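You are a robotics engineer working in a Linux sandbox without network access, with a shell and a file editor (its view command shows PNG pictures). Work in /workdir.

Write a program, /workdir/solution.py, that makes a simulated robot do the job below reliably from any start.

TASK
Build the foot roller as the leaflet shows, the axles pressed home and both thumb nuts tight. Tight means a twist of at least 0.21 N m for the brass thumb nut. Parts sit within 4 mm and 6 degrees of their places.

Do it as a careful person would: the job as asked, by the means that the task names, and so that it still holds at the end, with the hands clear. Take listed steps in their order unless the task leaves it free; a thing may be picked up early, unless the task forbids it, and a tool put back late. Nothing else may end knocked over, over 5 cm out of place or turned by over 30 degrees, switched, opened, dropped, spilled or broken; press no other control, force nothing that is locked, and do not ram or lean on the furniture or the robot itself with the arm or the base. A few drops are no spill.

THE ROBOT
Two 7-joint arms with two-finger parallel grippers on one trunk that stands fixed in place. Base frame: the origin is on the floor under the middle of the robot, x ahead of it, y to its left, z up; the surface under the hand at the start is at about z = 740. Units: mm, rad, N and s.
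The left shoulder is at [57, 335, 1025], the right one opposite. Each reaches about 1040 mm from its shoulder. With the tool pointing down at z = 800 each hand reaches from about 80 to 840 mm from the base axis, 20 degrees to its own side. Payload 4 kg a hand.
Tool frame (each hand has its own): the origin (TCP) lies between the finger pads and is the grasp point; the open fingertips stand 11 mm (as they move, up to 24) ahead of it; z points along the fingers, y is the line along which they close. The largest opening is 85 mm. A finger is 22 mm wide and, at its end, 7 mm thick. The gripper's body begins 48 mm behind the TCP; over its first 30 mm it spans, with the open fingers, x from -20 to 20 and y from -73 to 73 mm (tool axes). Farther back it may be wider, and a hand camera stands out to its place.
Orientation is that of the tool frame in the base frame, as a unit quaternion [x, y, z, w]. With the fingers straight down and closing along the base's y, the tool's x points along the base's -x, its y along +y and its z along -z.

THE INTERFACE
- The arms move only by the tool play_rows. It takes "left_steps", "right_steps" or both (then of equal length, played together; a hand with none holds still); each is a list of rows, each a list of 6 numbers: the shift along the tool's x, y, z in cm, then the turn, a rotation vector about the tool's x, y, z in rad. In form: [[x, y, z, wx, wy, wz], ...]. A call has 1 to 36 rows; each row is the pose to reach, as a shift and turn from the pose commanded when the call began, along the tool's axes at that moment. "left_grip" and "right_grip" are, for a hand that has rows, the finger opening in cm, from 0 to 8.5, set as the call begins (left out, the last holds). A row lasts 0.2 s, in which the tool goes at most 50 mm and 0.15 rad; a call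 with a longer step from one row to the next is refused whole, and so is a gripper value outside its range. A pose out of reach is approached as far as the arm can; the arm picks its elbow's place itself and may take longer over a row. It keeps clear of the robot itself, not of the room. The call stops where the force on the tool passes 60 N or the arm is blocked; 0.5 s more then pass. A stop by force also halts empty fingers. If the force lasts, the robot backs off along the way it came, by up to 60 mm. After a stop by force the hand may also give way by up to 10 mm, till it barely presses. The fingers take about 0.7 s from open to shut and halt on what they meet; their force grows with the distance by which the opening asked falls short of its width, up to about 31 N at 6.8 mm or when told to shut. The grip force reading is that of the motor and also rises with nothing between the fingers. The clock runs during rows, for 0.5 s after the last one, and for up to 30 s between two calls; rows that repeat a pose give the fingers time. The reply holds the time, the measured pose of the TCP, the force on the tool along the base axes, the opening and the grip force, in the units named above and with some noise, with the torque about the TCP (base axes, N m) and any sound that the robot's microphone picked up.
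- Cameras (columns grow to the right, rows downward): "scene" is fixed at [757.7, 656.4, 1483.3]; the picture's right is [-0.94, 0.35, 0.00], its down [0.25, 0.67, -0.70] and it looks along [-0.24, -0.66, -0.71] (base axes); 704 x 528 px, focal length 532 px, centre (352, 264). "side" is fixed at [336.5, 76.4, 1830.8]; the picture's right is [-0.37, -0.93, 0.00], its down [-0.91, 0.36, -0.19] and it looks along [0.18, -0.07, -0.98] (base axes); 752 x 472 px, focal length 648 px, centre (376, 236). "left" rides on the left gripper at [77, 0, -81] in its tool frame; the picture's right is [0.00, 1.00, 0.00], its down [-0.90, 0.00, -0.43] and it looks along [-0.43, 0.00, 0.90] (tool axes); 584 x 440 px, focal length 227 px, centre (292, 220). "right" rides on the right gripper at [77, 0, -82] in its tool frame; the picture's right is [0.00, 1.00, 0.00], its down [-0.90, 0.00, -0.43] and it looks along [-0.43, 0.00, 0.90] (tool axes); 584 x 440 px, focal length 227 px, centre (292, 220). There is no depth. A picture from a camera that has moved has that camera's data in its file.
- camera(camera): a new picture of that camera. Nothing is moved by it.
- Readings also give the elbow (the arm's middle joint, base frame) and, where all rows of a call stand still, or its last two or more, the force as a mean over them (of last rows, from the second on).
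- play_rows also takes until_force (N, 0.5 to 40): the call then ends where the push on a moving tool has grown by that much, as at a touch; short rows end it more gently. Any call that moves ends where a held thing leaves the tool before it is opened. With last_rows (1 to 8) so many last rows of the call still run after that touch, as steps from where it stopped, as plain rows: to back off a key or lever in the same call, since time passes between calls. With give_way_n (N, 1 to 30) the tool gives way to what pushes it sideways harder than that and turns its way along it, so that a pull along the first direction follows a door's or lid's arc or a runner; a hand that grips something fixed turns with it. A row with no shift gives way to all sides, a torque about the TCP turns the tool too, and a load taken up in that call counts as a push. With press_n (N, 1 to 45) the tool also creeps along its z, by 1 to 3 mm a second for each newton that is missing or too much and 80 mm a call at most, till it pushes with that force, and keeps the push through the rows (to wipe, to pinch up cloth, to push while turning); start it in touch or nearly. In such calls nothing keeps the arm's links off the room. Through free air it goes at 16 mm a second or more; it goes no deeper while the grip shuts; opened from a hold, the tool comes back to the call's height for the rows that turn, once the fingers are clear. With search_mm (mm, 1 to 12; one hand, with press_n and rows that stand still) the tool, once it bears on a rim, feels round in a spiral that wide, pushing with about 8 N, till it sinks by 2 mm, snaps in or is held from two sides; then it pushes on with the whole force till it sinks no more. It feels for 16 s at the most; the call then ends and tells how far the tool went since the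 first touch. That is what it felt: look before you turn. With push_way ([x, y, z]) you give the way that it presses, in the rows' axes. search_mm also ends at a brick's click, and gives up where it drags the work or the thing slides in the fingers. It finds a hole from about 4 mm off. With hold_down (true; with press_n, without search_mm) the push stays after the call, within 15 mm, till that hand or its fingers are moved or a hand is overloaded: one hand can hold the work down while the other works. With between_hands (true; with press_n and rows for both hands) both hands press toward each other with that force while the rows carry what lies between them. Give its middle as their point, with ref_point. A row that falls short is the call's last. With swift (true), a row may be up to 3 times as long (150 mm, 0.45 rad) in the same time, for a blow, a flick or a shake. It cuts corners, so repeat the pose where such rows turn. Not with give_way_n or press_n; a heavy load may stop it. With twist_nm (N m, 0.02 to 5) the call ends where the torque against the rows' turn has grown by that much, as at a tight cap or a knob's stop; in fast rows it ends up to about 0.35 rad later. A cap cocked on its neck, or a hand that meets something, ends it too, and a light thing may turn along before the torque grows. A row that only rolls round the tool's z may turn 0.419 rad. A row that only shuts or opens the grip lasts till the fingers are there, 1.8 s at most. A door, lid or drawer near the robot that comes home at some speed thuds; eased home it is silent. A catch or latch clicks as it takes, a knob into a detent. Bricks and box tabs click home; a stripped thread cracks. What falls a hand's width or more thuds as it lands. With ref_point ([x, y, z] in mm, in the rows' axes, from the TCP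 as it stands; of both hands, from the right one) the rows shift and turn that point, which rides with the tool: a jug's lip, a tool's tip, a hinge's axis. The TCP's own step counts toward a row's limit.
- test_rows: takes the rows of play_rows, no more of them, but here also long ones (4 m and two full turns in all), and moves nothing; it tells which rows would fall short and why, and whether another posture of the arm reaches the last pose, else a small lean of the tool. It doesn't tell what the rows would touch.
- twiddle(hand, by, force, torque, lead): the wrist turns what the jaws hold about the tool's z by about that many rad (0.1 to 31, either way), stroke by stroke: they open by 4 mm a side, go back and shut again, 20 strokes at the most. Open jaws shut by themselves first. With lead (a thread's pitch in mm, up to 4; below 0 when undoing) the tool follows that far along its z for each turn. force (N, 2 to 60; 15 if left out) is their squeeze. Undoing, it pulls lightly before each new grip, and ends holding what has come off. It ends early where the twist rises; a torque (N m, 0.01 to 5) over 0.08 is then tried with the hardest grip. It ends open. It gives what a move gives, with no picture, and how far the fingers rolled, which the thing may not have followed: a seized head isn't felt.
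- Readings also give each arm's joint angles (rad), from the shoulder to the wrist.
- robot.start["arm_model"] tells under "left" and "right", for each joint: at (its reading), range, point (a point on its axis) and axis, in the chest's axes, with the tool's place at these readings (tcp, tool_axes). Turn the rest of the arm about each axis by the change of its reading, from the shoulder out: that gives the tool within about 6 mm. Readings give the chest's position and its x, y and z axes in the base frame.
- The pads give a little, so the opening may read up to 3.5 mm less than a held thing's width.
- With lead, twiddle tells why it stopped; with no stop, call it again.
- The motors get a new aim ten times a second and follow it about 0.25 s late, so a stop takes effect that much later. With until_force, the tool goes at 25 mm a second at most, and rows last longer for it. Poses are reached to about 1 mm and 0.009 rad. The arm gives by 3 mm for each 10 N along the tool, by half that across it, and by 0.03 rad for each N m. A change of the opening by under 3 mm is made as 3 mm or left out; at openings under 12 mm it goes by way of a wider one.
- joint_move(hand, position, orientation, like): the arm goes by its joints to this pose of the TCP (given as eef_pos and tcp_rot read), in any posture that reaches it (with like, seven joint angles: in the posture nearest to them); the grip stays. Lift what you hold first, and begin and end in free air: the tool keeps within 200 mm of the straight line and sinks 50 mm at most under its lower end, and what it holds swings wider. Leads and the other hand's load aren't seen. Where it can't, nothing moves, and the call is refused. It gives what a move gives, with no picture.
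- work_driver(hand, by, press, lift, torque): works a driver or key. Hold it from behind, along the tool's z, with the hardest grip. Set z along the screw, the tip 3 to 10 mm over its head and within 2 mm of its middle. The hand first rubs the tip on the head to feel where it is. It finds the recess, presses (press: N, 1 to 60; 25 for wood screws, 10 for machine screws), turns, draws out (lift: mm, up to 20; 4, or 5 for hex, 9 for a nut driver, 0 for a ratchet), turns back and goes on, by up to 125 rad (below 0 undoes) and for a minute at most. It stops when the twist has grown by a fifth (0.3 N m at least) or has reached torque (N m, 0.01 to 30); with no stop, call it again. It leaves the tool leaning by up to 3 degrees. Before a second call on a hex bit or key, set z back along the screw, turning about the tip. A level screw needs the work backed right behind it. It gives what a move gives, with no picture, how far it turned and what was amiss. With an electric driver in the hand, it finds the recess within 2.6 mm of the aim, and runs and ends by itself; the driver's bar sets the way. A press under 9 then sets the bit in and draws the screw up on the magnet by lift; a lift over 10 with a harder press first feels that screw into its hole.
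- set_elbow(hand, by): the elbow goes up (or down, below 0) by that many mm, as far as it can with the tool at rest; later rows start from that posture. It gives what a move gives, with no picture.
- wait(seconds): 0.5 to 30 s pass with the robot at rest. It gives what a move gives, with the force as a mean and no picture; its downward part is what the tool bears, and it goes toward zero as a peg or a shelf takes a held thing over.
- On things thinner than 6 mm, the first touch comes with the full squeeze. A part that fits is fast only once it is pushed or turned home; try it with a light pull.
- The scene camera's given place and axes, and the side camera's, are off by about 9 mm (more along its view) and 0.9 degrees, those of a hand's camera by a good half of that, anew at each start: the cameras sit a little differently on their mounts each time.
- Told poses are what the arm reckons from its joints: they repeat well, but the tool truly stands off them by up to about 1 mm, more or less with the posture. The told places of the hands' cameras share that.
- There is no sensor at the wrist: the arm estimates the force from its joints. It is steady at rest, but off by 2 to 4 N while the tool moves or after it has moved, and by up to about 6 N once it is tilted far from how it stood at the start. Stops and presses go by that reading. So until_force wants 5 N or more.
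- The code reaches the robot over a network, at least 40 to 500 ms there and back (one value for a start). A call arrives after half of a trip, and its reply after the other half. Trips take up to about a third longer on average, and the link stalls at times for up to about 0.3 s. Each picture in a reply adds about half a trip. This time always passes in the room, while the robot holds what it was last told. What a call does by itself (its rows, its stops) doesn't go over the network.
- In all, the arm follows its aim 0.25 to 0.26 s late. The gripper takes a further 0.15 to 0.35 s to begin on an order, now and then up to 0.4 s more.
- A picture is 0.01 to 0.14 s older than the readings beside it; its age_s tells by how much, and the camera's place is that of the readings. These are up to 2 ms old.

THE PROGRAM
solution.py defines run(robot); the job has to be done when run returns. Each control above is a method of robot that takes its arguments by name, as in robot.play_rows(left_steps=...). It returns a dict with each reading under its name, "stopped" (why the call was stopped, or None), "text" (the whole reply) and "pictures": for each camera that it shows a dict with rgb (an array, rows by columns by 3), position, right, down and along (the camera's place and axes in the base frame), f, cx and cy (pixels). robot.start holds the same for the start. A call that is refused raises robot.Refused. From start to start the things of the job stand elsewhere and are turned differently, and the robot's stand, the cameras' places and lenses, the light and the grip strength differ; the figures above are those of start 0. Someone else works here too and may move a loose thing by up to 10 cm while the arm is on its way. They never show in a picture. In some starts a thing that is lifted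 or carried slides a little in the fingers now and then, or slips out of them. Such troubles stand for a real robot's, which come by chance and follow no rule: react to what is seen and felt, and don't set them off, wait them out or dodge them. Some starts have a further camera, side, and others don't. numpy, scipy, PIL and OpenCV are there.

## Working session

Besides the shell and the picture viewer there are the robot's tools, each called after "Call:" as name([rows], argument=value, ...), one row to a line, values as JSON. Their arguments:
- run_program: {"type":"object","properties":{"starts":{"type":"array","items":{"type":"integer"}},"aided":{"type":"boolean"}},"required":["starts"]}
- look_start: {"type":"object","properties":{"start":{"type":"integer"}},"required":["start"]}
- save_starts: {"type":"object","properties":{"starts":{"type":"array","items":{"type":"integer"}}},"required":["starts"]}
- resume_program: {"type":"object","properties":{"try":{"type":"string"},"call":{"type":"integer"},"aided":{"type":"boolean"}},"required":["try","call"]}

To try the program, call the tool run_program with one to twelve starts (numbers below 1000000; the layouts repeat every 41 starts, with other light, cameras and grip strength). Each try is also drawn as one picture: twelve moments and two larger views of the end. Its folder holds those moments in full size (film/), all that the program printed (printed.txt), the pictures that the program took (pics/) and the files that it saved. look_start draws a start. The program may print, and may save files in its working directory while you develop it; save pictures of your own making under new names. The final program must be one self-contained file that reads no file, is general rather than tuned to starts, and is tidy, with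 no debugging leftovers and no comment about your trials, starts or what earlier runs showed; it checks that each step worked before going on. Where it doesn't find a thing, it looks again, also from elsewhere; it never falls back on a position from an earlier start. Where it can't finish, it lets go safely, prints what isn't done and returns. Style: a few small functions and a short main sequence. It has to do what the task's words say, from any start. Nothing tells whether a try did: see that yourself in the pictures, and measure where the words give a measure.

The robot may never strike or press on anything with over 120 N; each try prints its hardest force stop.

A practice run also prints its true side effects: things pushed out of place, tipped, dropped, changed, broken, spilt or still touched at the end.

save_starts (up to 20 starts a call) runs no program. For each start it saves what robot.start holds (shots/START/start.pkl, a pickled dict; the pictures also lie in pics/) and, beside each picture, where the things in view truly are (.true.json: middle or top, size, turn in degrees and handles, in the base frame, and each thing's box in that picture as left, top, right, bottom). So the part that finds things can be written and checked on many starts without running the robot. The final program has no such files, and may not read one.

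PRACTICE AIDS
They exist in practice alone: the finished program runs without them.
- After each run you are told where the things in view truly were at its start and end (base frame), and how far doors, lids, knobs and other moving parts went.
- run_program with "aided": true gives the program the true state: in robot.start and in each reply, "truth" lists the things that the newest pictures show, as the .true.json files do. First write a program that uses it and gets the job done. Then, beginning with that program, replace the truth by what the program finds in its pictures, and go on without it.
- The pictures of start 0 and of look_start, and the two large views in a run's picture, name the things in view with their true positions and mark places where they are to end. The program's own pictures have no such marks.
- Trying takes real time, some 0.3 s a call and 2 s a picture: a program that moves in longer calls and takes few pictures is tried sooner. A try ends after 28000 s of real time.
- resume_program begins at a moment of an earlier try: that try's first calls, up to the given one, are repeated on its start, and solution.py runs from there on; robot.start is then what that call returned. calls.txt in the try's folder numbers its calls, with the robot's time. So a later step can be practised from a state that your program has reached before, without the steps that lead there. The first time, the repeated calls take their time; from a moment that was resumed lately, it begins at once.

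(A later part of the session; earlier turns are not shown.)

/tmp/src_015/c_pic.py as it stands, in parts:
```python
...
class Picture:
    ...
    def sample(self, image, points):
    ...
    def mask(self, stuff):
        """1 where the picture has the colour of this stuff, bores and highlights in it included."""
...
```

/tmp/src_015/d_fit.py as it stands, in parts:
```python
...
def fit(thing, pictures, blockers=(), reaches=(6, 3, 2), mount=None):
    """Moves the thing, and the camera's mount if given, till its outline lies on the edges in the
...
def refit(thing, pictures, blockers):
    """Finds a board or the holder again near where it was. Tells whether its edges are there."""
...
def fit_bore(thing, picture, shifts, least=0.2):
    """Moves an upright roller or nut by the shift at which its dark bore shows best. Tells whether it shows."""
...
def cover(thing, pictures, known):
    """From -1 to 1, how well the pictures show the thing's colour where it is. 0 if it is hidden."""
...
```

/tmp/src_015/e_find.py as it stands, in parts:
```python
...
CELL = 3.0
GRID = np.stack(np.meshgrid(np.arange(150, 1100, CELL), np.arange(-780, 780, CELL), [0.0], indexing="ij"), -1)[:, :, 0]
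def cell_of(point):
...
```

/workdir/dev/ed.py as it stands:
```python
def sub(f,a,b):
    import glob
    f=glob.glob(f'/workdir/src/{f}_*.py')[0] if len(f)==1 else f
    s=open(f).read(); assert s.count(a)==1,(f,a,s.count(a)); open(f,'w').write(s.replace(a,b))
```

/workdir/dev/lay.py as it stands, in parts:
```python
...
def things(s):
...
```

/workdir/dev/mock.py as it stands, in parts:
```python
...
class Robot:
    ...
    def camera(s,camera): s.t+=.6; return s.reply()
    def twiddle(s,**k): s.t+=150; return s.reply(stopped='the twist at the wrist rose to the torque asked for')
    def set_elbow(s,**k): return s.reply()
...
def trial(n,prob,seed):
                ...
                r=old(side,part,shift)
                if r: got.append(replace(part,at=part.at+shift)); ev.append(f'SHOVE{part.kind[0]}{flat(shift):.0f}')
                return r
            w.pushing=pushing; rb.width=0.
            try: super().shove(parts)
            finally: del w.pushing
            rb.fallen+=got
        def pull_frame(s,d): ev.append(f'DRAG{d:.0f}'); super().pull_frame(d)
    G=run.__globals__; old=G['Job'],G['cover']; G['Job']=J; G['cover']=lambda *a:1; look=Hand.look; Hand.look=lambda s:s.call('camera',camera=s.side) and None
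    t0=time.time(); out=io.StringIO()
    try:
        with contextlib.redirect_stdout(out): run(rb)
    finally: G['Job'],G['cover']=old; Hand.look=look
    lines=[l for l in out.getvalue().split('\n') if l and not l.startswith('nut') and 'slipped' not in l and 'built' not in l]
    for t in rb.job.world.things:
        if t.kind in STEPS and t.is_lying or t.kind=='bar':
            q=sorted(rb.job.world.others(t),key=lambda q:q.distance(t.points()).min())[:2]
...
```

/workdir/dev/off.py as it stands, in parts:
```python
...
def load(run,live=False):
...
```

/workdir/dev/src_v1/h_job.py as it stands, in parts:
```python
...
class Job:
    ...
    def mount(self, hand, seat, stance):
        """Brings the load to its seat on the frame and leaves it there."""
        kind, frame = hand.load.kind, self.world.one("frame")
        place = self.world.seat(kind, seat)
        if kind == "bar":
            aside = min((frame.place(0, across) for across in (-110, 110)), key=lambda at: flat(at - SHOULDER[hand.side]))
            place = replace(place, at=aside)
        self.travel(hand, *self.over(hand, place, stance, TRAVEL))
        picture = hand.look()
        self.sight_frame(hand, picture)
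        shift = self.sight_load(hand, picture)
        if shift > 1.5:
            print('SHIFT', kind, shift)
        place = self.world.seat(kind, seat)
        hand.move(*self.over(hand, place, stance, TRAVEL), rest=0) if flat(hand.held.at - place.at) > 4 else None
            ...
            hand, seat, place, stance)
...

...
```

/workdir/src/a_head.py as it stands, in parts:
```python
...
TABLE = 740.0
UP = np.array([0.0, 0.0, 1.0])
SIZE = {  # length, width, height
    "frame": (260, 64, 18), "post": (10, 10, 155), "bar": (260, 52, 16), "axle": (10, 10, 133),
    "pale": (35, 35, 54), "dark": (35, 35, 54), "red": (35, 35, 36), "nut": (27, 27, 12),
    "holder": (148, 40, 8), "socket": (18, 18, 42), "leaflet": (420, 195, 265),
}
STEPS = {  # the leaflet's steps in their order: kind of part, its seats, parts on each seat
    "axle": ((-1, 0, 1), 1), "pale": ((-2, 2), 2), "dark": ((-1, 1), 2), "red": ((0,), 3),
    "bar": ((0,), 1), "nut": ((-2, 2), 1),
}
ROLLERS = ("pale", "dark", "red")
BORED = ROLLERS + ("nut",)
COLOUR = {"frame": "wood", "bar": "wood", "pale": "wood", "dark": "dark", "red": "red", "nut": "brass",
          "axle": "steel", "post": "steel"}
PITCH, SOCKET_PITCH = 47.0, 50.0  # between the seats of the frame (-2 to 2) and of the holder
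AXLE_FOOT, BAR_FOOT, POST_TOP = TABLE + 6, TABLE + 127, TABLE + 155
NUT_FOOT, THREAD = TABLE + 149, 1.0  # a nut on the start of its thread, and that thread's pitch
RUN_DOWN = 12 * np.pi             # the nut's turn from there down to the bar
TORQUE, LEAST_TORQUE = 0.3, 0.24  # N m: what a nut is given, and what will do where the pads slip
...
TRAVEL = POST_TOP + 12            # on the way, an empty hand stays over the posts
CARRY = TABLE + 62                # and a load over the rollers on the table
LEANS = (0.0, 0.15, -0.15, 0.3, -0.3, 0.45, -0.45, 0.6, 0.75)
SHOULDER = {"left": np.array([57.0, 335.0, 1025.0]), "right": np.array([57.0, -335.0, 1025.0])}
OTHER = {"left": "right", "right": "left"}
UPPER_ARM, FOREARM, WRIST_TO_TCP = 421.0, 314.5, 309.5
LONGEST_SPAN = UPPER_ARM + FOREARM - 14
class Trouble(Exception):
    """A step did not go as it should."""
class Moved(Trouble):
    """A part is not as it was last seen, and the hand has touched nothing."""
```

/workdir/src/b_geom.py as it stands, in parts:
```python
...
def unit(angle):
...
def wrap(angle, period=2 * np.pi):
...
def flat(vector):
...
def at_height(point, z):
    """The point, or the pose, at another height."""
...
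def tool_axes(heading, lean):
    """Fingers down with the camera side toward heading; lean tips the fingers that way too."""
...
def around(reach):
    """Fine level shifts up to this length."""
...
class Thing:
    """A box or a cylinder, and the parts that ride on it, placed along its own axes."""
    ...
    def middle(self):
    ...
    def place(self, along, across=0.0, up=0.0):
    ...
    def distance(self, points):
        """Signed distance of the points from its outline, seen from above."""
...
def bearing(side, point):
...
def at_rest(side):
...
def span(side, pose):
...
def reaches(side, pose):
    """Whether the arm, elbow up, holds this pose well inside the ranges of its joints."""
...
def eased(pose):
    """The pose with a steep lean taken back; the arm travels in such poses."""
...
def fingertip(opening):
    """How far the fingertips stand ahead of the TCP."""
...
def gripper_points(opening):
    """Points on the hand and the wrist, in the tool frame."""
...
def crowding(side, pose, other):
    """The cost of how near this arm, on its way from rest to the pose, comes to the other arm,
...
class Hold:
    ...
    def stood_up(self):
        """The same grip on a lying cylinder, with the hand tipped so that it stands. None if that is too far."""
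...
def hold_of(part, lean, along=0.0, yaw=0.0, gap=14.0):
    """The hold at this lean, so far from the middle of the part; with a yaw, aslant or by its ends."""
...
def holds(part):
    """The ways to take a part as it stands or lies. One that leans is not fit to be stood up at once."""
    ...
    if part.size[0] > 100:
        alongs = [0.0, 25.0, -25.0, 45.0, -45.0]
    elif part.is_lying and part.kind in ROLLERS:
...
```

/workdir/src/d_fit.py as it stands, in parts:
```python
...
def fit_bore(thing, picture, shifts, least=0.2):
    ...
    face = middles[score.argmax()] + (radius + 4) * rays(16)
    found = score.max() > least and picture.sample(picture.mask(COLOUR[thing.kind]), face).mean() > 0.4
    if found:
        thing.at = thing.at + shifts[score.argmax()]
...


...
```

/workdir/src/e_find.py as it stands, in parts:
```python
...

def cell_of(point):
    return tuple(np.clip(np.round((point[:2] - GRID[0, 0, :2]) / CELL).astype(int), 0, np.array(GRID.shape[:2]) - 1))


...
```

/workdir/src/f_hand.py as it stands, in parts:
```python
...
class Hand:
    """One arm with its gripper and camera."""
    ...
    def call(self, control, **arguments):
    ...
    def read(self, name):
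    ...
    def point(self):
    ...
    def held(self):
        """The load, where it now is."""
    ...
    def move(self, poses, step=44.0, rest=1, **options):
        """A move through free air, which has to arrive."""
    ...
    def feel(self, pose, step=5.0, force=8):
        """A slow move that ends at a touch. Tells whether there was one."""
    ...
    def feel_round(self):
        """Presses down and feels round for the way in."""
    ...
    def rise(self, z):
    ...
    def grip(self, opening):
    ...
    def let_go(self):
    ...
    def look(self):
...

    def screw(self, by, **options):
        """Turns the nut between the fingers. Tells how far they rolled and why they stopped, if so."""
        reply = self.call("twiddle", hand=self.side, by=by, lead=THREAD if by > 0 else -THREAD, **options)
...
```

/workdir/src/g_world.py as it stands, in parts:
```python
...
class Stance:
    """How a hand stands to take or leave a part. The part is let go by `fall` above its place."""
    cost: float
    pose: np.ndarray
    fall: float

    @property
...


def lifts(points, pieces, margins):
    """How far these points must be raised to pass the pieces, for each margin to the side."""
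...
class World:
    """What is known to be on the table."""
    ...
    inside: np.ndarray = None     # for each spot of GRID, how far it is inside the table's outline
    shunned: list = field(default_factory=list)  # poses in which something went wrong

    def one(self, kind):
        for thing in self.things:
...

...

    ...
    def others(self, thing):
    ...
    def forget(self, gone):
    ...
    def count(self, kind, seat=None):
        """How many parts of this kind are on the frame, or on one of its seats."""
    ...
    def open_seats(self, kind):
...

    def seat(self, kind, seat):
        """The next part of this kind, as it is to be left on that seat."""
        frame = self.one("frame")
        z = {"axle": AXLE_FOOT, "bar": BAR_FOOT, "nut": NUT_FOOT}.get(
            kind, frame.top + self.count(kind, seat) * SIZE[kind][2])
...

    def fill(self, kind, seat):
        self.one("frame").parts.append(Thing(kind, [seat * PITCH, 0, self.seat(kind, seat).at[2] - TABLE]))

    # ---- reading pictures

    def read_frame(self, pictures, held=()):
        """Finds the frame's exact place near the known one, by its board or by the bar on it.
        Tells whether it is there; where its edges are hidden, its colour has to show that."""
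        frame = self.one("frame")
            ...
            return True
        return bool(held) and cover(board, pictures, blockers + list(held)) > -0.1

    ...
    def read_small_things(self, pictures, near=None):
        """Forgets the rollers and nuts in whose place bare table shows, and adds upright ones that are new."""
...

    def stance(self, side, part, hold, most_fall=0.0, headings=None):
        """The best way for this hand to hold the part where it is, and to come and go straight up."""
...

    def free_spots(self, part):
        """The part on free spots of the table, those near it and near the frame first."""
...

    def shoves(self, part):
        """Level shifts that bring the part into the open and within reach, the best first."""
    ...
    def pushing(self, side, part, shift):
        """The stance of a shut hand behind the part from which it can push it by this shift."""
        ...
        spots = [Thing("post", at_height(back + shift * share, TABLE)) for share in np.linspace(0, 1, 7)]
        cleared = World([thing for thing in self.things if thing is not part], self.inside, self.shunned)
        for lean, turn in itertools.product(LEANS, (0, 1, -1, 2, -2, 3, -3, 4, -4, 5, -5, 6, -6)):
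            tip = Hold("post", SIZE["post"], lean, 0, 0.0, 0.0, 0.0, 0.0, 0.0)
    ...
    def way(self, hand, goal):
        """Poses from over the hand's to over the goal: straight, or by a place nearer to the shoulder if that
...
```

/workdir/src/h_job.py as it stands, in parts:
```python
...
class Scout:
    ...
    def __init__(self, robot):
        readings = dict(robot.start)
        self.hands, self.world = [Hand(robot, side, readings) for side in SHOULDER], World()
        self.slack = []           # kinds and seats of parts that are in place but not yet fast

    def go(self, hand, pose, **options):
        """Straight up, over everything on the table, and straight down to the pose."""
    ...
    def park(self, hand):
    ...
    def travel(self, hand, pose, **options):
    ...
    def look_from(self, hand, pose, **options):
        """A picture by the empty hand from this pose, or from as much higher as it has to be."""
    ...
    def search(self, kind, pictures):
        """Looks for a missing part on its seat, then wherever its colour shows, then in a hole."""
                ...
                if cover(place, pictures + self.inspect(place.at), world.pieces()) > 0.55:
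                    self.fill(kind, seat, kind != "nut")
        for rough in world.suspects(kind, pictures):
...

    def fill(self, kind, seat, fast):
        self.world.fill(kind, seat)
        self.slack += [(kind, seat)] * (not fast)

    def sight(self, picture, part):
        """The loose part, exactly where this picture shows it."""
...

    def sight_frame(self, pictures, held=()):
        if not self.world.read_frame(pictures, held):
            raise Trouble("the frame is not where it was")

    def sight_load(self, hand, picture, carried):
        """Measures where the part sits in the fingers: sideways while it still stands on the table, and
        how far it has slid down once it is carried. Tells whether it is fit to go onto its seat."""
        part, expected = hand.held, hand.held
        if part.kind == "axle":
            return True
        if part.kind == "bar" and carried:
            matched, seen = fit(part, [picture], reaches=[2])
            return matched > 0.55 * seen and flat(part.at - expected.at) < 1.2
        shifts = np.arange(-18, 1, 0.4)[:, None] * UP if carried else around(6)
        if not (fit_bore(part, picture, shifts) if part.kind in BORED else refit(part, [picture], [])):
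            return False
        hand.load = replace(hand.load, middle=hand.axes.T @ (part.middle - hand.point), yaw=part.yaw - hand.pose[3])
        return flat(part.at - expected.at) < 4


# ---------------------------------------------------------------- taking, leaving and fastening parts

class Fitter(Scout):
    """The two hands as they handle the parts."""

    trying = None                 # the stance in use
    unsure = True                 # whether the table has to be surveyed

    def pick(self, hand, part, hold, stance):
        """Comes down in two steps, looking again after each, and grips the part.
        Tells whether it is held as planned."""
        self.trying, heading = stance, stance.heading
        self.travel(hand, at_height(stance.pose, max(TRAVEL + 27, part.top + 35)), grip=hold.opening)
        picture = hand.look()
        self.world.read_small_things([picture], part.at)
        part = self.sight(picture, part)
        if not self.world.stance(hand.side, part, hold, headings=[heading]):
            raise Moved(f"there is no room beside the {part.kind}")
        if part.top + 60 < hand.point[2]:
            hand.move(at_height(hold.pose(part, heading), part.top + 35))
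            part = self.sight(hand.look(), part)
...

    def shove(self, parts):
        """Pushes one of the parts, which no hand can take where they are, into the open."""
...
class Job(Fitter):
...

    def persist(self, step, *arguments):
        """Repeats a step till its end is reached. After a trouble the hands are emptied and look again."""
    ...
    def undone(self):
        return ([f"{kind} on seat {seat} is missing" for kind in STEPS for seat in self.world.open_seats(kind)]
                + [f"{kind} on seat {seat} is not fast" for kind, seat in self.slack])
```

View /workdir/dev/v.jpg

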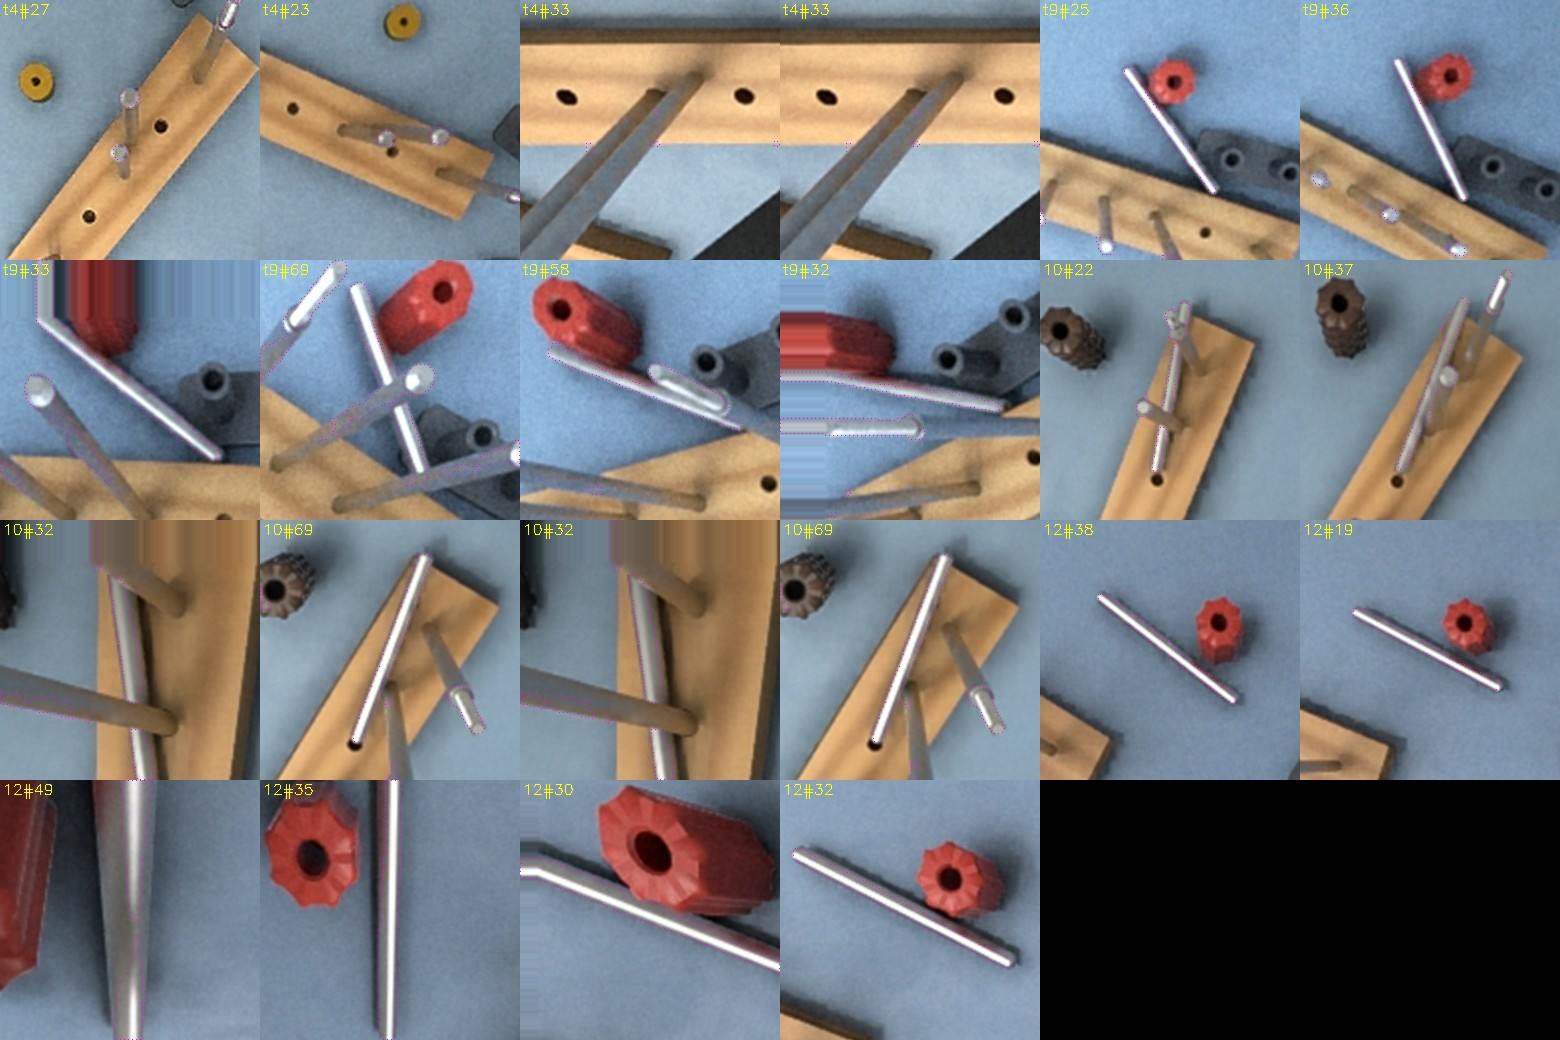

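```bash
cd /workdir && cat > /tmp/p2.py <<'E'
import sys,re; sys.path.insert(0,'/workdir/dev')
from ed import sub
sub('e','''def cell_of(point):
    return tuple(np.clip(np.round((point[:2] - GRID[0, 0, :2]) / CELL).astype(int), 0, np.array(GRID.shape[:2]) - 1))
''','''def cell_of(points):
    return tuple(np.clip(np.round((points - GRID[0, 0])[..., :2] / CELL).astype(int), 0, np.array(GRID.shape[:2]) - 1).T)
''')
s=open('/workdir/src/g_world.py').read()
a=s.index('    def stance(self'); b=s.index('    def free_spots(self')
s=s[:a]+'''    def stance(self, side, part, hold, most_fall=0.0, headings=None, beside=None):
        """The best way for this hand to hold the part where it is, and to come and go straight up. The other
        hand is at rest, or at work at the point `beside`. Beyond the table's edges there may be walls."""
        away, best = bearing(side, part.at), None
        if headings is None:
            headings = (away + np.arange(-10, 11) * np.pi / 12 if part.is_round
                        else away + wrap(part.yaw - hold.yaw - away, np.pi) + np.pi * np.arange(-1, 2))
        pieces = [piece for piece in self.others(part) if piece.distance(part.at) < 180 + 260 * abs(hold.lean)]
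        idle_hand = at_rest(OTHER[side])[:3] + 23 * unit(0)
        for heading in sorted(headings, key=lambda heading: abs(heading - away)):
            pose = hold.pose(part, heading)
            above, axes = at_height(pose, max(pose[2] + 20, TRAVEL + 27)), tool_axes(*pose[3:])
            tcp, camera, wrist = pose[:3] + np.array([[0, 0, 0], [105, 0, -85], [0, 0, -WRIST_TO_TCP]]) @ axes.T
            cost = hold.cost + 0.06 * abs(heading - away) + max(0, 20 - self.inside[cell_of(camera)]) / 60
            cost += 2.5 * (span(side, at_height(pose, pose[2] + TRAVEL + 8 - part.at[2])) > LONGEST_SPAN)
            cost += 3 * sum(np.abs((pose - bad) * [1, 1, 1, 50, 150]).max() < 20 for bad in self.shunned)
            if ((best and cost > best.cost) or not all(reaches(side, each) for each in (pose, above, eased(above)))
                    or min(flat(point - idle_hand) for point in (tcp, camera, wrist)) < 155):
                continue
            points = tcp + gripper_points(hold.opening) @ axes.T
            cost += 0 if beside is None else crowding(side, pose, beside)
            if cost == np.inf or (self.inside[cell_of(points[np.hypot(*points.T[:2]) > flat(tcp)])] < 4).any():
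                continue
            falls = np.maximum(lifts(points, pieces, (14, 8, 4, 1.5)), TABLE + 0.5 - points[:, 2].min())
            for fall, squeeze in zip(falls, (0, 0.25, 1, 3)):
                total = cost + squeeze + fall / 150
                if fall <= most_fall and (not best or total < best.cost):
                    best = Stance(total, side, pose, fall)
        return best

    def best_stance(self, part, leans=LEANS, sides=SHOULDER, **options):
        """The best stance of one of these hands, at one of these leans, that holds the part by its middle."""
        stances = [self.stance(side, part, hold_of(part, lean), **options) for side in sides for lean in leans]
        return min(filter(None, stances), key=lambda stance: stance.cost, default=None)

    def can_take(self, part):
        return any(self.stance(side, part, hold) for hold in holds(part) for side in SHOULDER)

    def handle(self, seat):
        """What a hand aims at to hold the frame at this end: the stud's end, or without the bar the post's top roller."""
        frame = self.one("frame")
        kind, z = ("nut", NUT_FOOT - 4) if self.count("bar") else ("pale", frame.top + SIZE["pale"][2])
        return Thing(kind, at_height(frame.place(seat * PITCH), z))

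    def pair(self, seat):
        """The stance of a hand that turns the nut on this seat, and of the other one, which holds the frame
        by its other stud. Each is None where there is no room for it."""
        nut = self.seat("nut", seat)
        nut.at[2] = NUT_FOOT
        pairs = [(turning, self.best_stance(self.handle(-seat), sides=[OTHER[side]], beside=nut.at))
                 for side in SHOULDER if (turning := self.best_stance(nut, [0.0], [side]))]
        return min(pairs, key=lambda pair: sum(stance.cost if stance else 99 for stance in pair), default=(None, None))

    def frame_shift(self, wanted):
        """The shortest free shift of the frame along its length after which things are as wanted, or None."""
        frame, fixed = self.one("frame"), self.pieces({"leaflet", "holder"})
        homes = {thing: thing.at for thing in self.things if frame.distance(thing.at) < 0}
        for shift in sorted(range(-260, 261, 20), key=abs):
            end = np.sign(shift) * frame.size[0] / 2
            swept = Thing("frame", frame.place(end + shift / 2), frame.yaw, (abs(shift) + 30, *frame.size[1:])).points()
            if shift and (self.inside[cell_of(frame.place(shift + 0.75 * end))] < 20
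                          or any(piece.distance(swept).min() < 3 for piece in fixed)):
                continue
            for thing, home in homes.items():
                thing.at = home + shift * unit(frame.yaw)
            good = wanted()
            for thing, home in homes.items():
                thing.at = home
            if good:
                return shift

'''+s[b:]
s=s.replace('''    cost: float
    pose: np.ndarray
''','''    cost: float
    side: str
    pose: np.ndarray
''')
open('/workdir/src/g_world.py','w').write(s)
E
python3 /tmp/p2.py; ls dev/world*.pkl | wc -l
```

```text
12
```

```bash
cd /workdir && cat > /tmp/p3.py <<'E'
import sys,re; sys.path.insert(0,'/workdir/dev')
from ed import sub
s=open('/workdir/src/g_world.py').read()
a=s.index('    def handle(self'); b=s.index('    def frame_shift(self')
s=s[:a]+'''    def pair(self, seat):
        """The stance of a hand that turns the nut on this seat, and of the other one, which holds the frame
        by its other stud. Each is None where there is no room for it."""
        nut, stud = self.seat("nut", seat), self.seat("nut", -seat, NUT_FOOT - 4)
        pairs = [(turning, self.best_stance(stud, sides=[OTHER[side]], beside=nut.at))
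                 for side in SHOULDER if (turning := self.best_stance(nut, [0.0], [side]))]
        return min(pairs, key=lambda pair: sum(stance.cost if stance else 99 for stance in pair), default=(None, None))

'''+s[b:]
open('/workdir/src/g_world.py','w').write(s)
sub('g','''    side: str
''','''    side: str
    hold: Hold
''')
sub('g','Stance(total, side, pose, fall)','Stance(total, side, hold, pose, fall)')
sub('g','''    def seat(self, kind, seat):
        """The next part of this kind, as it is to be left on that seat."""
        frame = self.one("frame")
        z = {"axle"''','''    def seat(self, kind, seat, z=None):
        """The next part of this kind, as it is to be left on that seat, or there at this height."""
        frame = self.one("frame")
        z = z or {"axle"''')
sub('g','''    def fill(self, kind, seat):
        self.one("frame").parts.append(Thing(kind, [seat * PITCH, 0, self.seat(kind, seat).at[2] - TABLE]))
''','''    def fill(self, kind, seat, fast=True):
        self.one("frame").parts.append(Thing(kind, [seat * PITCH, 0, self.seat(kind, seat).at[2] - TABLE]))
        if not fast:
            self.slack[kind, seat] = 0.0

    def empty(self, kind, seat):
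        frame = self.one("frame")
        frame.parts = [part for part in frame.parts if (part.kind, round(part.at[0] / PITCH)) != (kind, seat)]
        del self.slack[kind, seat]
''')
sub('g','''    shunned: list = field(default_factory=list)  # poses in which something went wrong
''','''    shunned: list = field(default_factory=list)  # poses in which something went wrong
    slack: dict = field(default_factory=dict)    # kind and seat of parts that are not yet fast: their turn so far
''')
sub('g','''    def read_frame(self, pictures, held=()):
        """Finds the frame's exact place near the known one, by its board or by the bar on it.
        Tells whether it is there; where its edges are hidden, its colour has to show that."""''','''    def read_frame(self, pictures, held=(), by_colour=False):
        """Finds the frame's exact place near the known one, by the edges of its board or of the bar on it.
        Tells whether they show it there, or if that is to do, its colour."""''')
sub('g','return bool(held) and cover(','return by_colour and cover(')
sub('g','''        cleared = World([thing for thing in self.things if thing is not part], self.inside, self.shunned)
''','''        cleared = replace(self, things=[thing for thing in self.things if thing is not part])
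''')
sub('b','alongs = [0.0, 25.0, -25.0, 45.0, -45.0]','alongs = [0.0, 15.0, -15.0, 30.0, -30.0, 45.0, -45.0] + [60.0, -60.0] * (part.kind == "axle")')
sub('d','''    found = score.max() > least and picture.sample(picture.mask(COLOUR[thing.kind]), face).mean() > 0.4
''','''    glares = thing.kind == "nut" and picture.sample(picture.rgb, face)[..., :2].mean() > 245
    found = score.max() > least and (glares or picture.sample(picture.mask(COLOUR[thing.kind]), face).mean() > 0.4)
''')

s=open('/workdir/src/h_job.py').read()
s=s.replace('''        self.hands, self.world = [Hand(robot, side, readings) for side in SHOULDER], World()
        self.slack = []           # kinds and seats of parts that are in place but not yet fast
''','''        self.hands, self.world = [Hand(robot, side, readings) for side in SHOULDER], World()
''')
s=s.replace('self.fill(kind, seat, kind != "nut")','world.fill(kind, seat, fast=kind != "nut")')
s=s.replace('''    def fill(self, kind, seat, fast):
        self.world.fill(kind, seat)
        self.slack += [(kind, seat)] * (not fast)

''','')
a=s.index('    def sight_frame(self')
s=s[:a]+'''    def sight_frame(self, pictures, held=()):
        if not self.world.read_frame(pictures, held, by_colour=True):
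            raise Trouble("the frame is not where it was")

    def sight_load(self, hand, picture, carried=False):
        """Measures where the part sits in the fingers: sideways, or once it is carried how far it has slid down.
        Tells how far aside of its expected place it is."""
        part, expected = hand.held, hand.held
        if part.kind == "axle":
            return 0.0
        if part.kind == "bar" and carried:
            matched, seen = fit(part, [picture], reaches=[2])
            return flat(part.at - expected.at) if matched > 0.55 * seen else np.inf
        shifts = np.arange(-18, 1, 0.4)[:, None] * UP if carried else around(6)
        if not (fit_bore(part, picture, shifts) if part.kind in BORED else refit(part, [picture], [])):
            return np.inf
        hand.load = replace(hand.load, middle=hand.axes.T @ (part.middle - hand.point), yaw=part.yaw - hand.pose[3])
        return flat(part.at - expected.at)


# ---------------------------------------------------------------- taking, leaving and fastening parts

class Fitter(Scout):
    """The two hands as they handle the parts."""

    trying = None                 # the stance in use
    unsure = True                 # whether the table has to be surveyed

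    def use(self, stance):
        """The hand for this stance."""
        self.trying = stance
        return next(hand for hand in self.hands if hand.side == stance.side)

    def pick(self, part, stance):
        """Comes down in two steps, looking again after each, and grips the part.
        Tells whether it is held as planned."""
        hand, hold, heading = self.use(stance), stance.hold, stance.heading
        self.travel(hand, at_height(stance.pose, max(TRAVEL + 27, part.top + 35)), grip=hold.opening)
        picture = hand.look()
        self.world.read_small_things([picture], part.at)
        part = self.sight(picture, part)
        if not self.world.stance(hand.side, part, hold, headings=[heading]):
            raise Moved(f"there is no room beside the {part.kind}")
        if part.top + 60 < hand.point[2]:
            hand.move(at_height(hold.pose(part, heading), part.top + 35))
            part = self.sight(hand.look(), part)
        else:
            hand.move(at_height(hold.pose(part, heading), hand.point[2]))
        goal = hold.pose(part, heading)
        if hand.feel(goal) and hand.point[2] > goal[2] + 3:
            raise Trouble(f"the fingers met something beside the {part.kind}")
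        gripped = min(part.size[:2]) - 6 < hand.grip(0) < hold.width + 3
        self.world.forget(part)
        if not gripped:
            hand.left = part
            hand.grip(hold.opening)
            raise Trouble(f"the fingers did not shut on the {part.kind}")
        hand.load = replace(hold, middle=hand.axes.T @ (part.middle - hand.point) * [1, 0, 1])
        self.unsure |= bool(hold.yaw)
        return not part.is_fallen and self.sight_load(hand, hand.look()) < 4

    def put_down(self, place, stance):
        hand = self.use(stance)
        hand.load = stance.hold
        self.travel(hand, hand.load.pose(place, stance.heading, CARRY), rest=0)
        if not hand.feel(hand.load.pose(place, stance.heading, TABLE + stance.fall + 12)):
            hand.feel(hand.load.pose(place, stance.heading, TABLE - 12), step=1.2, force=6)
        self.world.things.append(replace(place, at=at_height(hand.held.at, TABLE)))
        hand.let_go()

    def set_aside(self, hand, suits=lambda place: True):
        """Leaves the load on the first free spot that suits, upright if the hand can tip it so."""
        for hold in filter(None, (hand.load.stood_up(), hand.load)):
            for place in self.world.free_spots(replace(hand.held, size=hold.size)):
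                stance = self.world.stance(hand.side, place, hold, 14 if hold.kind == "nut" and hold.lean > 0.8 else 0)
                if stance and suits(place):
                    return self.put_down(place, stance)
        raise Trouble(f"there is no free spot for the {hand.load.kind}")

    def shove(self, parts):
        """Pushes one of the parts, which no hand can take where they are, into the open."""
        for part in parts:
            for shift, side in itertools.product(self.world.shoves(part), SHOULDER):
                if stance := self.world.pushing(side, part, shift):
                    hand, self.unsure = self.use(stance), True
                    self.travel(hand, at_height(stance.pose, TRAVEL + 27), grip=0)
                    if not hand.feel(stance.pose):
                        hand.feel(stance.pose + np.r_[shift * (1 + 8 / flat(shift)), 0, 0], force=12)
                        hand.move(hand.pose - np.r_[shift * 5 / flat(shift), 0, 0])
                    self.world.forget(part)
                    return
        raise Trouble("no such part is within reach" if parts else "no such part is in sight")

    def lower_onto(self, hand, place, heading, rim, bottom, slack):
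        """Lowers the load past the rim that it has to enter, feeling round for the way in where it rests.
        Tells whether it came within the slack of the bottom."""
        touched = any(hand.feel(hand.load.pose(place, heading, z), step=2) for z in (rim + 5, rim - 4))
        for _ in range(3):
            if touched and hand.held.at[2] < rim - 35:
                break
            if touched or hand.held.at[2] > rim - 2.2:
                hand.feel_round()
            here = replace(place, at=hand.held.at)
            touched = hand.feel(hand.load.pose(here, heading, bottom), step=5 if here.at[2] > bottom + 15 else 2)
            if hand.held.at[2] < bottom + slack:
                return True
        return False

    def mount(self, seat, stance):
        """Brings the load to its seat on the frame, leaves it there and looks whether it sits."""
        hand, world, kind, heading = self.use(stance), self.world, stance.hold.kind, stance.heading
        rim = POST_TOP if abs(seat) == 2 or kind == "bar" else AXLE_FOOT + SIZE["axle"][2]
        rim = world.one("frame").top if kind == "axle" else rim
        self.travel(hand, hand.load.pose(world.seat(kind, seat), heading, rim + 20))
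        picture = hand.look()
        if kind != "bar":
            self.sight_frame([picture], [hand.held])
        if self.sight_load(hand, picture, carried=True) > 1.2 and kind not in ROLLERS:
            raise Trouble(f"the {kind} has shifted in the fingers")
        place, hand.heard = world.seat(kind, seat), ""
        hand.move(hand.load.pose(place, heading, rim + 18), rest=0)
        bottom = place.at[2] + {"axle": -3, "bar": -3, "nut": -2}.get(kind, max(stance.fall, 2))
        entered = self.lower_onto(hand, place, heading, rim, bottom, 5.5 if kind in ("bar", "nut") else 11)
        if kind == "axle" and "snap" not in hand.heard:
            hand.feel(at_height(hand.pose, hand.point[2] - 14), step=1, force=40)
        snapped = kind == "axle" and "snap" in hand.heard
        if kind in ROLLERS and not entered and abs(hand.held.at[2] - place.top) < 6:
            world.fill(kind, seat)
            raise Trouble(f"the {kind} rests on one that was not counted")
        if not (entered or snapped) or (kind == "nut" and self.sight_load(hand, hand.look()) > 2):
            raise Trouble(f"the {kind} does not go onto its seat")
        hand.let_go()
        if kind in BORED:
            hand.rise(TRAVEL + 50)
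            picture = hand.look()
            if not (fit_bore(place, picture, around(3), 0.4) if kind == "nut" else cover(place, [picture], world.pieces()) > -0.3):
                raise Trouble(f"the {kind} does not show on its seat")
        world.fill(kind, seat, fast=snapped or kind not in ("axle", "nut"))

    def approach(self, stance, seat, opening):
        """Brings a hand over this seat and looks where the frame is. Returns the hand and its corrected pose."""
        if not stance:
            raise Trouble("no hand gets at the frame")
        hand, frame = self.use(stance), self.world.one("frame")
        expected = frame.place(seat * PITCH)
        self.sight_frame([self.look_from(hand, at_height(stance.pose, TRAVEL + 40))])
        pose = stance.pose + np.r_[frame.place(seat * PITCH) - expected, 0, 0]
        hand.move(at_height(pose, TRAVEL + 30), rest=4, grip=opening)
        return hand, pose

    def press_home(self, seat):
        """Presses an axle with the shut fingertips, till it snaps or bears 40 N at its right height."""
        hand, pose = self.approach(self.world.best_stance(self.world.seat("axle", seat)), seat, 0)
        axle, hand.heard = self.world.seat("axle", seat), ""
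        tip = tool_axes(*pose[3:]) @ [0, 0, fingertip(0)]
        pose[:3] = at_height(axle.at, axle.top + 3.3 * abs(np.tan(pose[4]))) - tip
        hand.move(at_height(pose, pose[2] + 14))
        bore = hand.feel(at_height(pose, pose[2] - 8), step=1, force=40)
        if "snap" not in hand.heard and not (bore and hand.point[2] < pose[2] + 1):
            if not bore:
                self.world.empty("axle", seat)
            raise Trouble("an axle does not go home")

    def hold_frame(self, hand, pose):
        if hand.feel(pose) or hand.grip(0) < 2:
            hand.let_go()
            raise Trouble("the fingers did not get hold of the frame")

    def pull_frame(self, shift):
        """Pulls the frame along its length by the leading post: at its top roller, or over the bar at its stud."""
        world, frame, seat = self.world, self.world.one("frame"), int(2 * np.sign(shift))
        handle = world.seat("nut", seat, NUT_FOOT - 4) if world.count("bar") else world.seat("pale", seat, BAR_FOOT - 55)
        hand, pose = self.approach(world.best_stance(handle), seat, handle.size[0] + 14)
        self.hold_frame(hand, pose)
        hand.feel(pose + np.r_[(shift + 5 * seat) * unit(frame.yaw), 0, 0], force=20)
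        frame.at, self.unsure = at_height(frame.at + hand.point - pose[:3], TABLE), True
        hand.let_go()

    def turn_nut(self, hand, seat, by, **options):
        """Turns the nut between the open fingers. Tells why it stopped, if so."""
        reply = hand.call("twiddle", hand=hand.side, by=by, lead=THREAD * np.sign(by), **options)
        self.world.slack["nut", seat] += reply.get("fingers rolled") or 0.0
        if hand.opening < SIZE["nut"][0] + 4:
            self.world.empty("nut", seat)
            hand.load = hold_of(self.world.seat("nut", seat), 0.0)
            if by > 0:
                hand.let_go()
            raise Trouble("a nut is off its stud")
        return reply["stopped"] or ""

    def tighten(self, seat):
        """Starts a nut on its thread, then runs it down and tightens it while the other hand holds the frame.
        A nut that jams early or never takes the thread is undone again."""
        turning, holding = self.world.pair(seat)
        hand, pose = self.approach(turning, seat, SIZE["nut"][0] + 12)
        if hand.feel(pose):
            raise Trouble("the fingers met something beside the nut")
        turns, helper, stopped, hand.heard = self.world.slack, holding and self.use(holding), "", ""
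        if turns["nut", seat] < RUN_DOWN / 4:
            self.turn_nut(hand, seat, RUN_DOWN / 4)
        try:
            if helper:
                self.go(helper, at_height(holding.pose, TRAVEL + 27), grip=holding.hold.opening)
                self.hold_frame(helper, holding.pose)
            for _ in range(5):
                if not stopped and turns["nut", seat] < 1.5 * RUN_DOWN:
                    stopped = self.turn_nut(hand, seat, 31, torque=TORQUE)
        finally:
            if helper:
                helper.let_go()
                self.park(helper)
        slip = re.search(r"([\\d.]+) N m", stopped)
        torque = TORQUE if "torque asked" in stopped else float(slip[1]) if slip else 0.0
        if not stopped or (torque and turns["nut", seat] < 0.6 * RUN_DOWN):
            self.turn_nut(hand, seat, -31)
            raise Trouble("a nut does not run down its thread")
        if torque < LEAST_TORQUE or "crack" in hand.heard:
            raise Trouble(f"a nut does not get tight: {stopped}")


# ---------------------------------------------------------------- choosing what to do next

class Job(Fitter):
    """The steps of the job. Each does one thing toward its end and tells whether that is reached."""

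    def seatings(self, kind):
        """The best open seat and the stance there, for each side and lean that has one."""
        best, leans = {}, [0.0] if kind in ("bar", "nut") else LEANS
        for seat, side, lean in itertools.product(self.world.open_seats(kind), SHOULDER, leans):
            place = self.world.seat(kind, seat)
            place.at[2] -= 7.5 * (kind == "axle")
            stance = self.world.stance(side, place, hold_of(place, lean), 72 if kind in ROLLERS else 0)
            if stance and ((side, lean) not in best or stance.cost < best[side, lean][1].cost):
                best[side, lean] = seat, stance
        return best

    def choose(self, parts, onward):
        """The part that is easiest to bring on, with the stance to take it. None if none can be taken."""
        def later_cost(side, part, hold):
            if part.is_fallen:
                in_the_way = self.world.one("frame").distance(part.points()).min() < 5
                return (6 if hold.stood_up() else 12) - 30 * in_the_way
            if (side, hold.lean) in onward and not hold.along:
                return onward[side, hold.lean][1].cost
            return 8 if part.kind == "axle" else 4

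        options = [(later_cost(hand.side, part, hold) + 0.3 * hand.parked, hand.side, part, hold)
                   for part in parts for hold in holds(part) for hand in self.hands]
        least, best = np.inf, None
        for cost, side, part, hold in sorted(options, key=lambda option: option[0] + option[3].cost):
            stance = self.world.stance(side, part, hold) if cost + hold.cost < least else None
            if stance and cost + stance.cost < least:
                least, best = cost + stance.cost, (part, stance)
        return best

    def clear_away(self, parts, suits):
        """Moves one of the parts to a spot that suits. Tells whether one could be taken."""
        if choice := self.choose(parts, {}):
            self.pick(*choice)
            self.set_aside(self.use(choice[1]), suits)
        return bool(choice)

    def make_room(self, shift=0):
        """Moves the loose parts that would be hemmed in by the built frame, or are in the way of its shift."""
        frame = self.world.one("frame")

        def free(part):
            length, width = (260, 52) if part.kind == "nut" else (224, 36)
            built = Thing("frame", frame.place(shift / 2), frame.yaw, (length + abs(shift), width, 146))
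            later = World(self.world.pieces({"leaflet", "holder"}) + [built], self.world.inside)
            return (built.distance(part.points()).min() > 35 * bool(shift) and
                    (later.can_take(part) if part.kind != "bar" or part.is_fallen else later.best_stance(part, [0.0])))

        return not self.clear_away([thing for thing in self.world.things if thing.kind in STEPS and not free(thing)], free)

    def shift_frame(self, *wishes):
        """Works toward the nearest place of the frame that meets the first wish which can be met.
        Returns the shift that was still to go, or None."""
        for wish in wishes:
            if (shift := self.world.frame_shift(wish)) is not None:
                if shift and self.make_room(shift):
                    self.pull_frame(shift)
                return shift

    def unhem(self, parts):
        """Makes room round one of these parts: moves the frame or a loose neighbour, or else the part by a push."""
        loose = [thing for thing in self.world.things if thing.kind in STEPS]
        bare = replace(self.world, things=[thing for thing in self.world.things if thing not in loose])
        for part in parts:
            def gap(thing):
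                return thing.distance(part.points()).min()

            shift = self.shift_frame(lambda: bare.can_take(part))
            near = sorted((thing for thing in loose if thing is not part and gap(thing) < 70 and shift == 0), key=gap)
            if shift or any(self.clear_away([thing], lambda place: gap(place) > 90) for thing in near):
                return
        self.shove(parts)

    def bring_on(self, kind):
        """Takes a part to its seat, or else to a spot from which it is easier to bring on."""
        onward = self.seatings(kind)
        choice = self.choose(self.world.loose(kind), onward)
        if not choice:
            return self.unhem(self.world.loose(kind))
        part, stance = choice
        hand, seating = self.use(stance), None if stance.hold.along else onward.get((stance.side, stance.hold.lean))
        if seating and kind == "bar":
            across = np.r_[70 * unit(seating[1].heading + np.pi / 2), 0, 0]
            over = at_height(seating[1].pose, TRAVEL + 27)
            self.sight_frame([self.look_from(hand, pose) for pose in (over + across, over, over - across)
                              if reaches(hand.side, pose)])

        def suits(place):
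            return any(self.world.stance(side, place, way) for way in holds(place) for side in SHOULDER
                       if way.cost < 1.2 and (way.stood_up() if place.is_lying
                                              else not way.along and (side, way.lean) in onward))

        if self.pick(part, stance) and seating:
            self.mount(*seating)
        else:
            self.set_aside(hand, suits)

    def fit_parts(self, kind):
        """Fits the parts of one of the leaflet's steps and makes each fast. The frame has to stand where the
        hands get at it; from the bar on, that is where both can work on it together for the nuts."""
        world = self.world
        nuts = (world.open_seats("nut") + [seat for _, seat in world.slack]) * (kind in ("bar", "nut"))

        def workable(hands):
            return (self.seatings(kind) or not world.open_seats(kind)) and all(all(world.pair(seat)[:hands]) for seat in nuts)

        shift = self.shift_frame(lambda: workable(2), lambda: workable(1))
        if shift is None:
            raise Trouble("the frame is out of reach")
        if not shift and world.slack:
            job = next(iter(world.slack))
            (self.tighten if job[0] == "nut" else self.press_home)(job[1])
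            del world.slack[job]
        elif not shift and world.open_seats(kind):
            self.bring_on(kind)
        return not (world.open_seats(kind) or world.slack)

'''+s[s.index('    def persist(self'):]
s=s.replace('in self.slack])','in self.world.slack])')
open('/workdir/src/h_job.py','w').write(s)
s=open('/workdir/src/f_hand.py').read(); s=s[:s.index('\n    def screw(')]+'\n\n'; open('/workdir/src/f_hand.py','w').write(s)
sub('z','''            if kind == "bar":
                job.persist(job.draw_frame_near)
''','')
m='/workdir/dev/mock.py'
s=open(m).read()
a=s.index('        def sight_load(s'); b=s.index('        def shove(s')
s=s[:a]+'''        def sight_load(s,*a,**k): return 0
        def pick(s,part,st):
            hold=st.hold; rb.width=hold.width; ev.append(f'{st.side[0]}{part.kind[0]}'+'_'*part.is_lying+(f'~{hold.lean}' if hold.lean else '')+('E' if hold.yaw>1.5 else 'X')*bool(hold.yaw)+(f'?{st.cost-2*hold.lean**2:.1f}' if st.cost-2*hold.lean**2>1.2 else ''))
            r=super().pick(part,st); rb.drop=rb.rng.random()<prob and not part.is_lying; return r
        def put_down(s,place,st): ev.append(('UP' if st.pose[4]>.8 else 'DOWN')+place.kind[0]); super().put_down(place,st)
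        def mount(s,seat,st): ev[-1]+=(f'v{st.fall:.0f}' if st.fall else '')+(f'!{st.cost:.1f}' if st.cost>1 else ''); super().mount(seat,st)
        def tighten(s,seat):
            t,h=s.world.pair(seat); ev.append(f'T{t.side[0]}'+(f'({h.pose[4]},{h.cost:.1f})' if h else '(ALONE)')); super().tighten(seat)
'''+s[b:]
s=s.replace("""def twiddle(s,**k): s.t+=150; return s.reply(stopped='the twist at the wrist rose to the torque asked for')""","""def twiddle(s,**k): s.t+=80; return s.reply(stopped='the twist at the wrist rose to the torque asked for' if 'torque' in k else None,**{'fingers rolled':k['by']})""")
s=s.replace("G['cover']=lambda *a:1;","G['cover']=G['fit_bore']=lambda *a:1;")
open(m,'w').write(s)
E
python3 /tmp/p3.py; export OMP_NUM_THREADS=1; (timeout 570 python3 dev/mock.py --short $(seq 0 19) > /tmp/a.txt 2>&1 & timeout 570 python3 dev/mock.py --short $(seq 20 39) > /tmp/b.txt 2>&1; wait); cat /tmp/a.txt /tmp/b.txt | cut -c1-300
```

```text
0 cpu15 sim949 n273 Tr(-0.45,0.6) Tl(-0.45,0.6)  
1 cpu14 sim1021 n299 la~0.75!2.2 DRAG120 DOWNn ln?2.5 Tl(ALONE) DOWNn Tl(0.75,3.1)  
2 cpu14 sim1061 n316 DOWNn DRAG-160 Tr(0.6,2.7) DRAG80 rn?3.0 Tr(0.75,2.7)  
3 cpu13 sim974 n283 Tr(-0.45,0.5) DOWNn Tl(-0.45,0.6)  
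4 cpu14 sim990 n288 Tl(-0.45,0.6) DOWNn Tr(-0.45,0.5)  
5 cpu13 sim976 n283 Tr(-0.45,0.5) DOWNn Tl(-0.45,0.6)  
6 cpu13 sim983 n286 Tr(-0.45,0.5) DOWNn ln?3.0 Tl(-0.45,0.5)  
7 cpu14 sim956 n273 Tl(-0.45,0.5) Tr(-0.45,0.6)  
8 cpu14 sim959 n272 Tr(-0.45,0.6) rn?3.1 Tl(-0.45,0.6)  
9 cpu15 sim1004 n288 DRAG100 Tr(-0.45,0.5) Tl(-0.45,0.5)  
10 cpu25 sim1057 n314 DOWNb DOWNn DRAG220 Tr(0.45,1.6) Tl(-0.45,2.3)  
11 cpu18 sim951 n271 Tr(-0.45,0.5) Tl(-0.3,1.0)  
12 cpu12 sim976 n280 Tr(-0.45,0.6) DOWNn Tl(-0.45,0.5)  
13 cpu13 sim1046 n305 DRAG-20 Tl(-0.45,0.5) DOWNn Tr(-0.45,0.5)  
14 cpu15 sim951 n274 Tl(-0.45,0.6) rn?3.0 Tr(-0.45,0.5)  
15 cpu17 sim978 n283 DOWNb Tr(-0.45,0.5) rn?3.0 Tl(-0.45,0.6)  
16 cpu11 sim1001 n285 Tr(-0.15,2.0) DOWNn Tl(-0.45,0.6)  
17 cpu19 sim936 n268 Tr(-0.45,0.6) DOWNn Tr(ALONE)  
18 cpu11 sim949 n272 Tr(-0.45,0.6) Tl(-0.45,0.7)  
19 cpu14 sim955 n274 Tl(-0.45,0.6) Tr(-0.45,0.6)  
20 cpu14 sim966 n279 Tl(-0.45,0.6) ln?3.0 Tr(-0.45,0.5)  
21 cpu14 sim946 n270 Tr(-0.3,1.1) Tl(-0.45,1.0)  
22 cpu14 sim968 n277 Tr(0.6,1.5) DOWNn Tl(ALONE)  
23 cpu15 sim969 n284 Tr(-0.45,0.6) DOWNn Tl(-0.45,0.7)  
24 cpu13 sim1010 n301 DOWNb DRAG100 Tr(0.6,1.6) Tr(-0.3,2.1)  
25 cpu12 sim992 n285 Tl(-0.45,0.6) DOWNn Tr(-0.45,0.6)  
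26 cpu15 sim1004 n294 DOWNn Tl(-0.45,0.6) DOWNn Tr(-0.45,0.5)  
27 cpu11 sim1016 n294 DRAG-40 rn?3.1 Tl(-0.45,2.4) rn?3.1 Tr(-0.3,1.0)  
28 cpu16 sim966 n277 rp~0.75v18!1.3 DOWNd Tr(ALONE) Tr(0.75,2.2)  
29 cpu13 sim1026 n303 ra~0.3!1.2 DOWNb DRAG220 Tr(0.6,1.5) Tl(-0.45,2.1)  
30 cpu26 sim1041 n309 DOWNn DOWNn DRAG80 Tr(0.6,1.5) DOWNn rn?3.1 Tr(ALONE)  
31 cpu11 sim1055 n315 ra~0.45!1.4 DOWNb DRAG-200 Tl(-0.3,2.2) DOWNn Tl(0.6,1.5)  
32 cpu13 sim953 n273 Tr(-0.45,0.6) Tl(-0.45,0.6)  
33 cpu13 sim959 n274 Tl(-0.45,0.6) Tr(-0.45,0.6)  
34 cpu15 sim982 n285 DOWNb Tr(-0.45,0.6) Tl(-0.45,0.5)  
35 cpu15 sim974 n283 Tr(-0.45,0.6) DOWNn Tl(-0.45,0.6)  
36 cpu15 sim1062 n318 lp~0.6v37!1.2 DOWNp lp~0.6!1.0 DOWNb DRAG-240 Tr(-0.45,2.3) Tr(0.75,1.3)  
37 cpu10 sim1021 n303 DOWNn DRAG40 Tr(0.6,2.6) rn?3.0 Tr(-0.3,2.2)  
38 cpu1 sim59 n23  ['Trouble: there is no free spot for the bar.', 'Stopped after too many attempts. Not done: axle on seat -1 is missing;'] 
39 cpu12 sim963 n275 Tl(-0.45,0.5) Tr(-0.45,0.6)  
```

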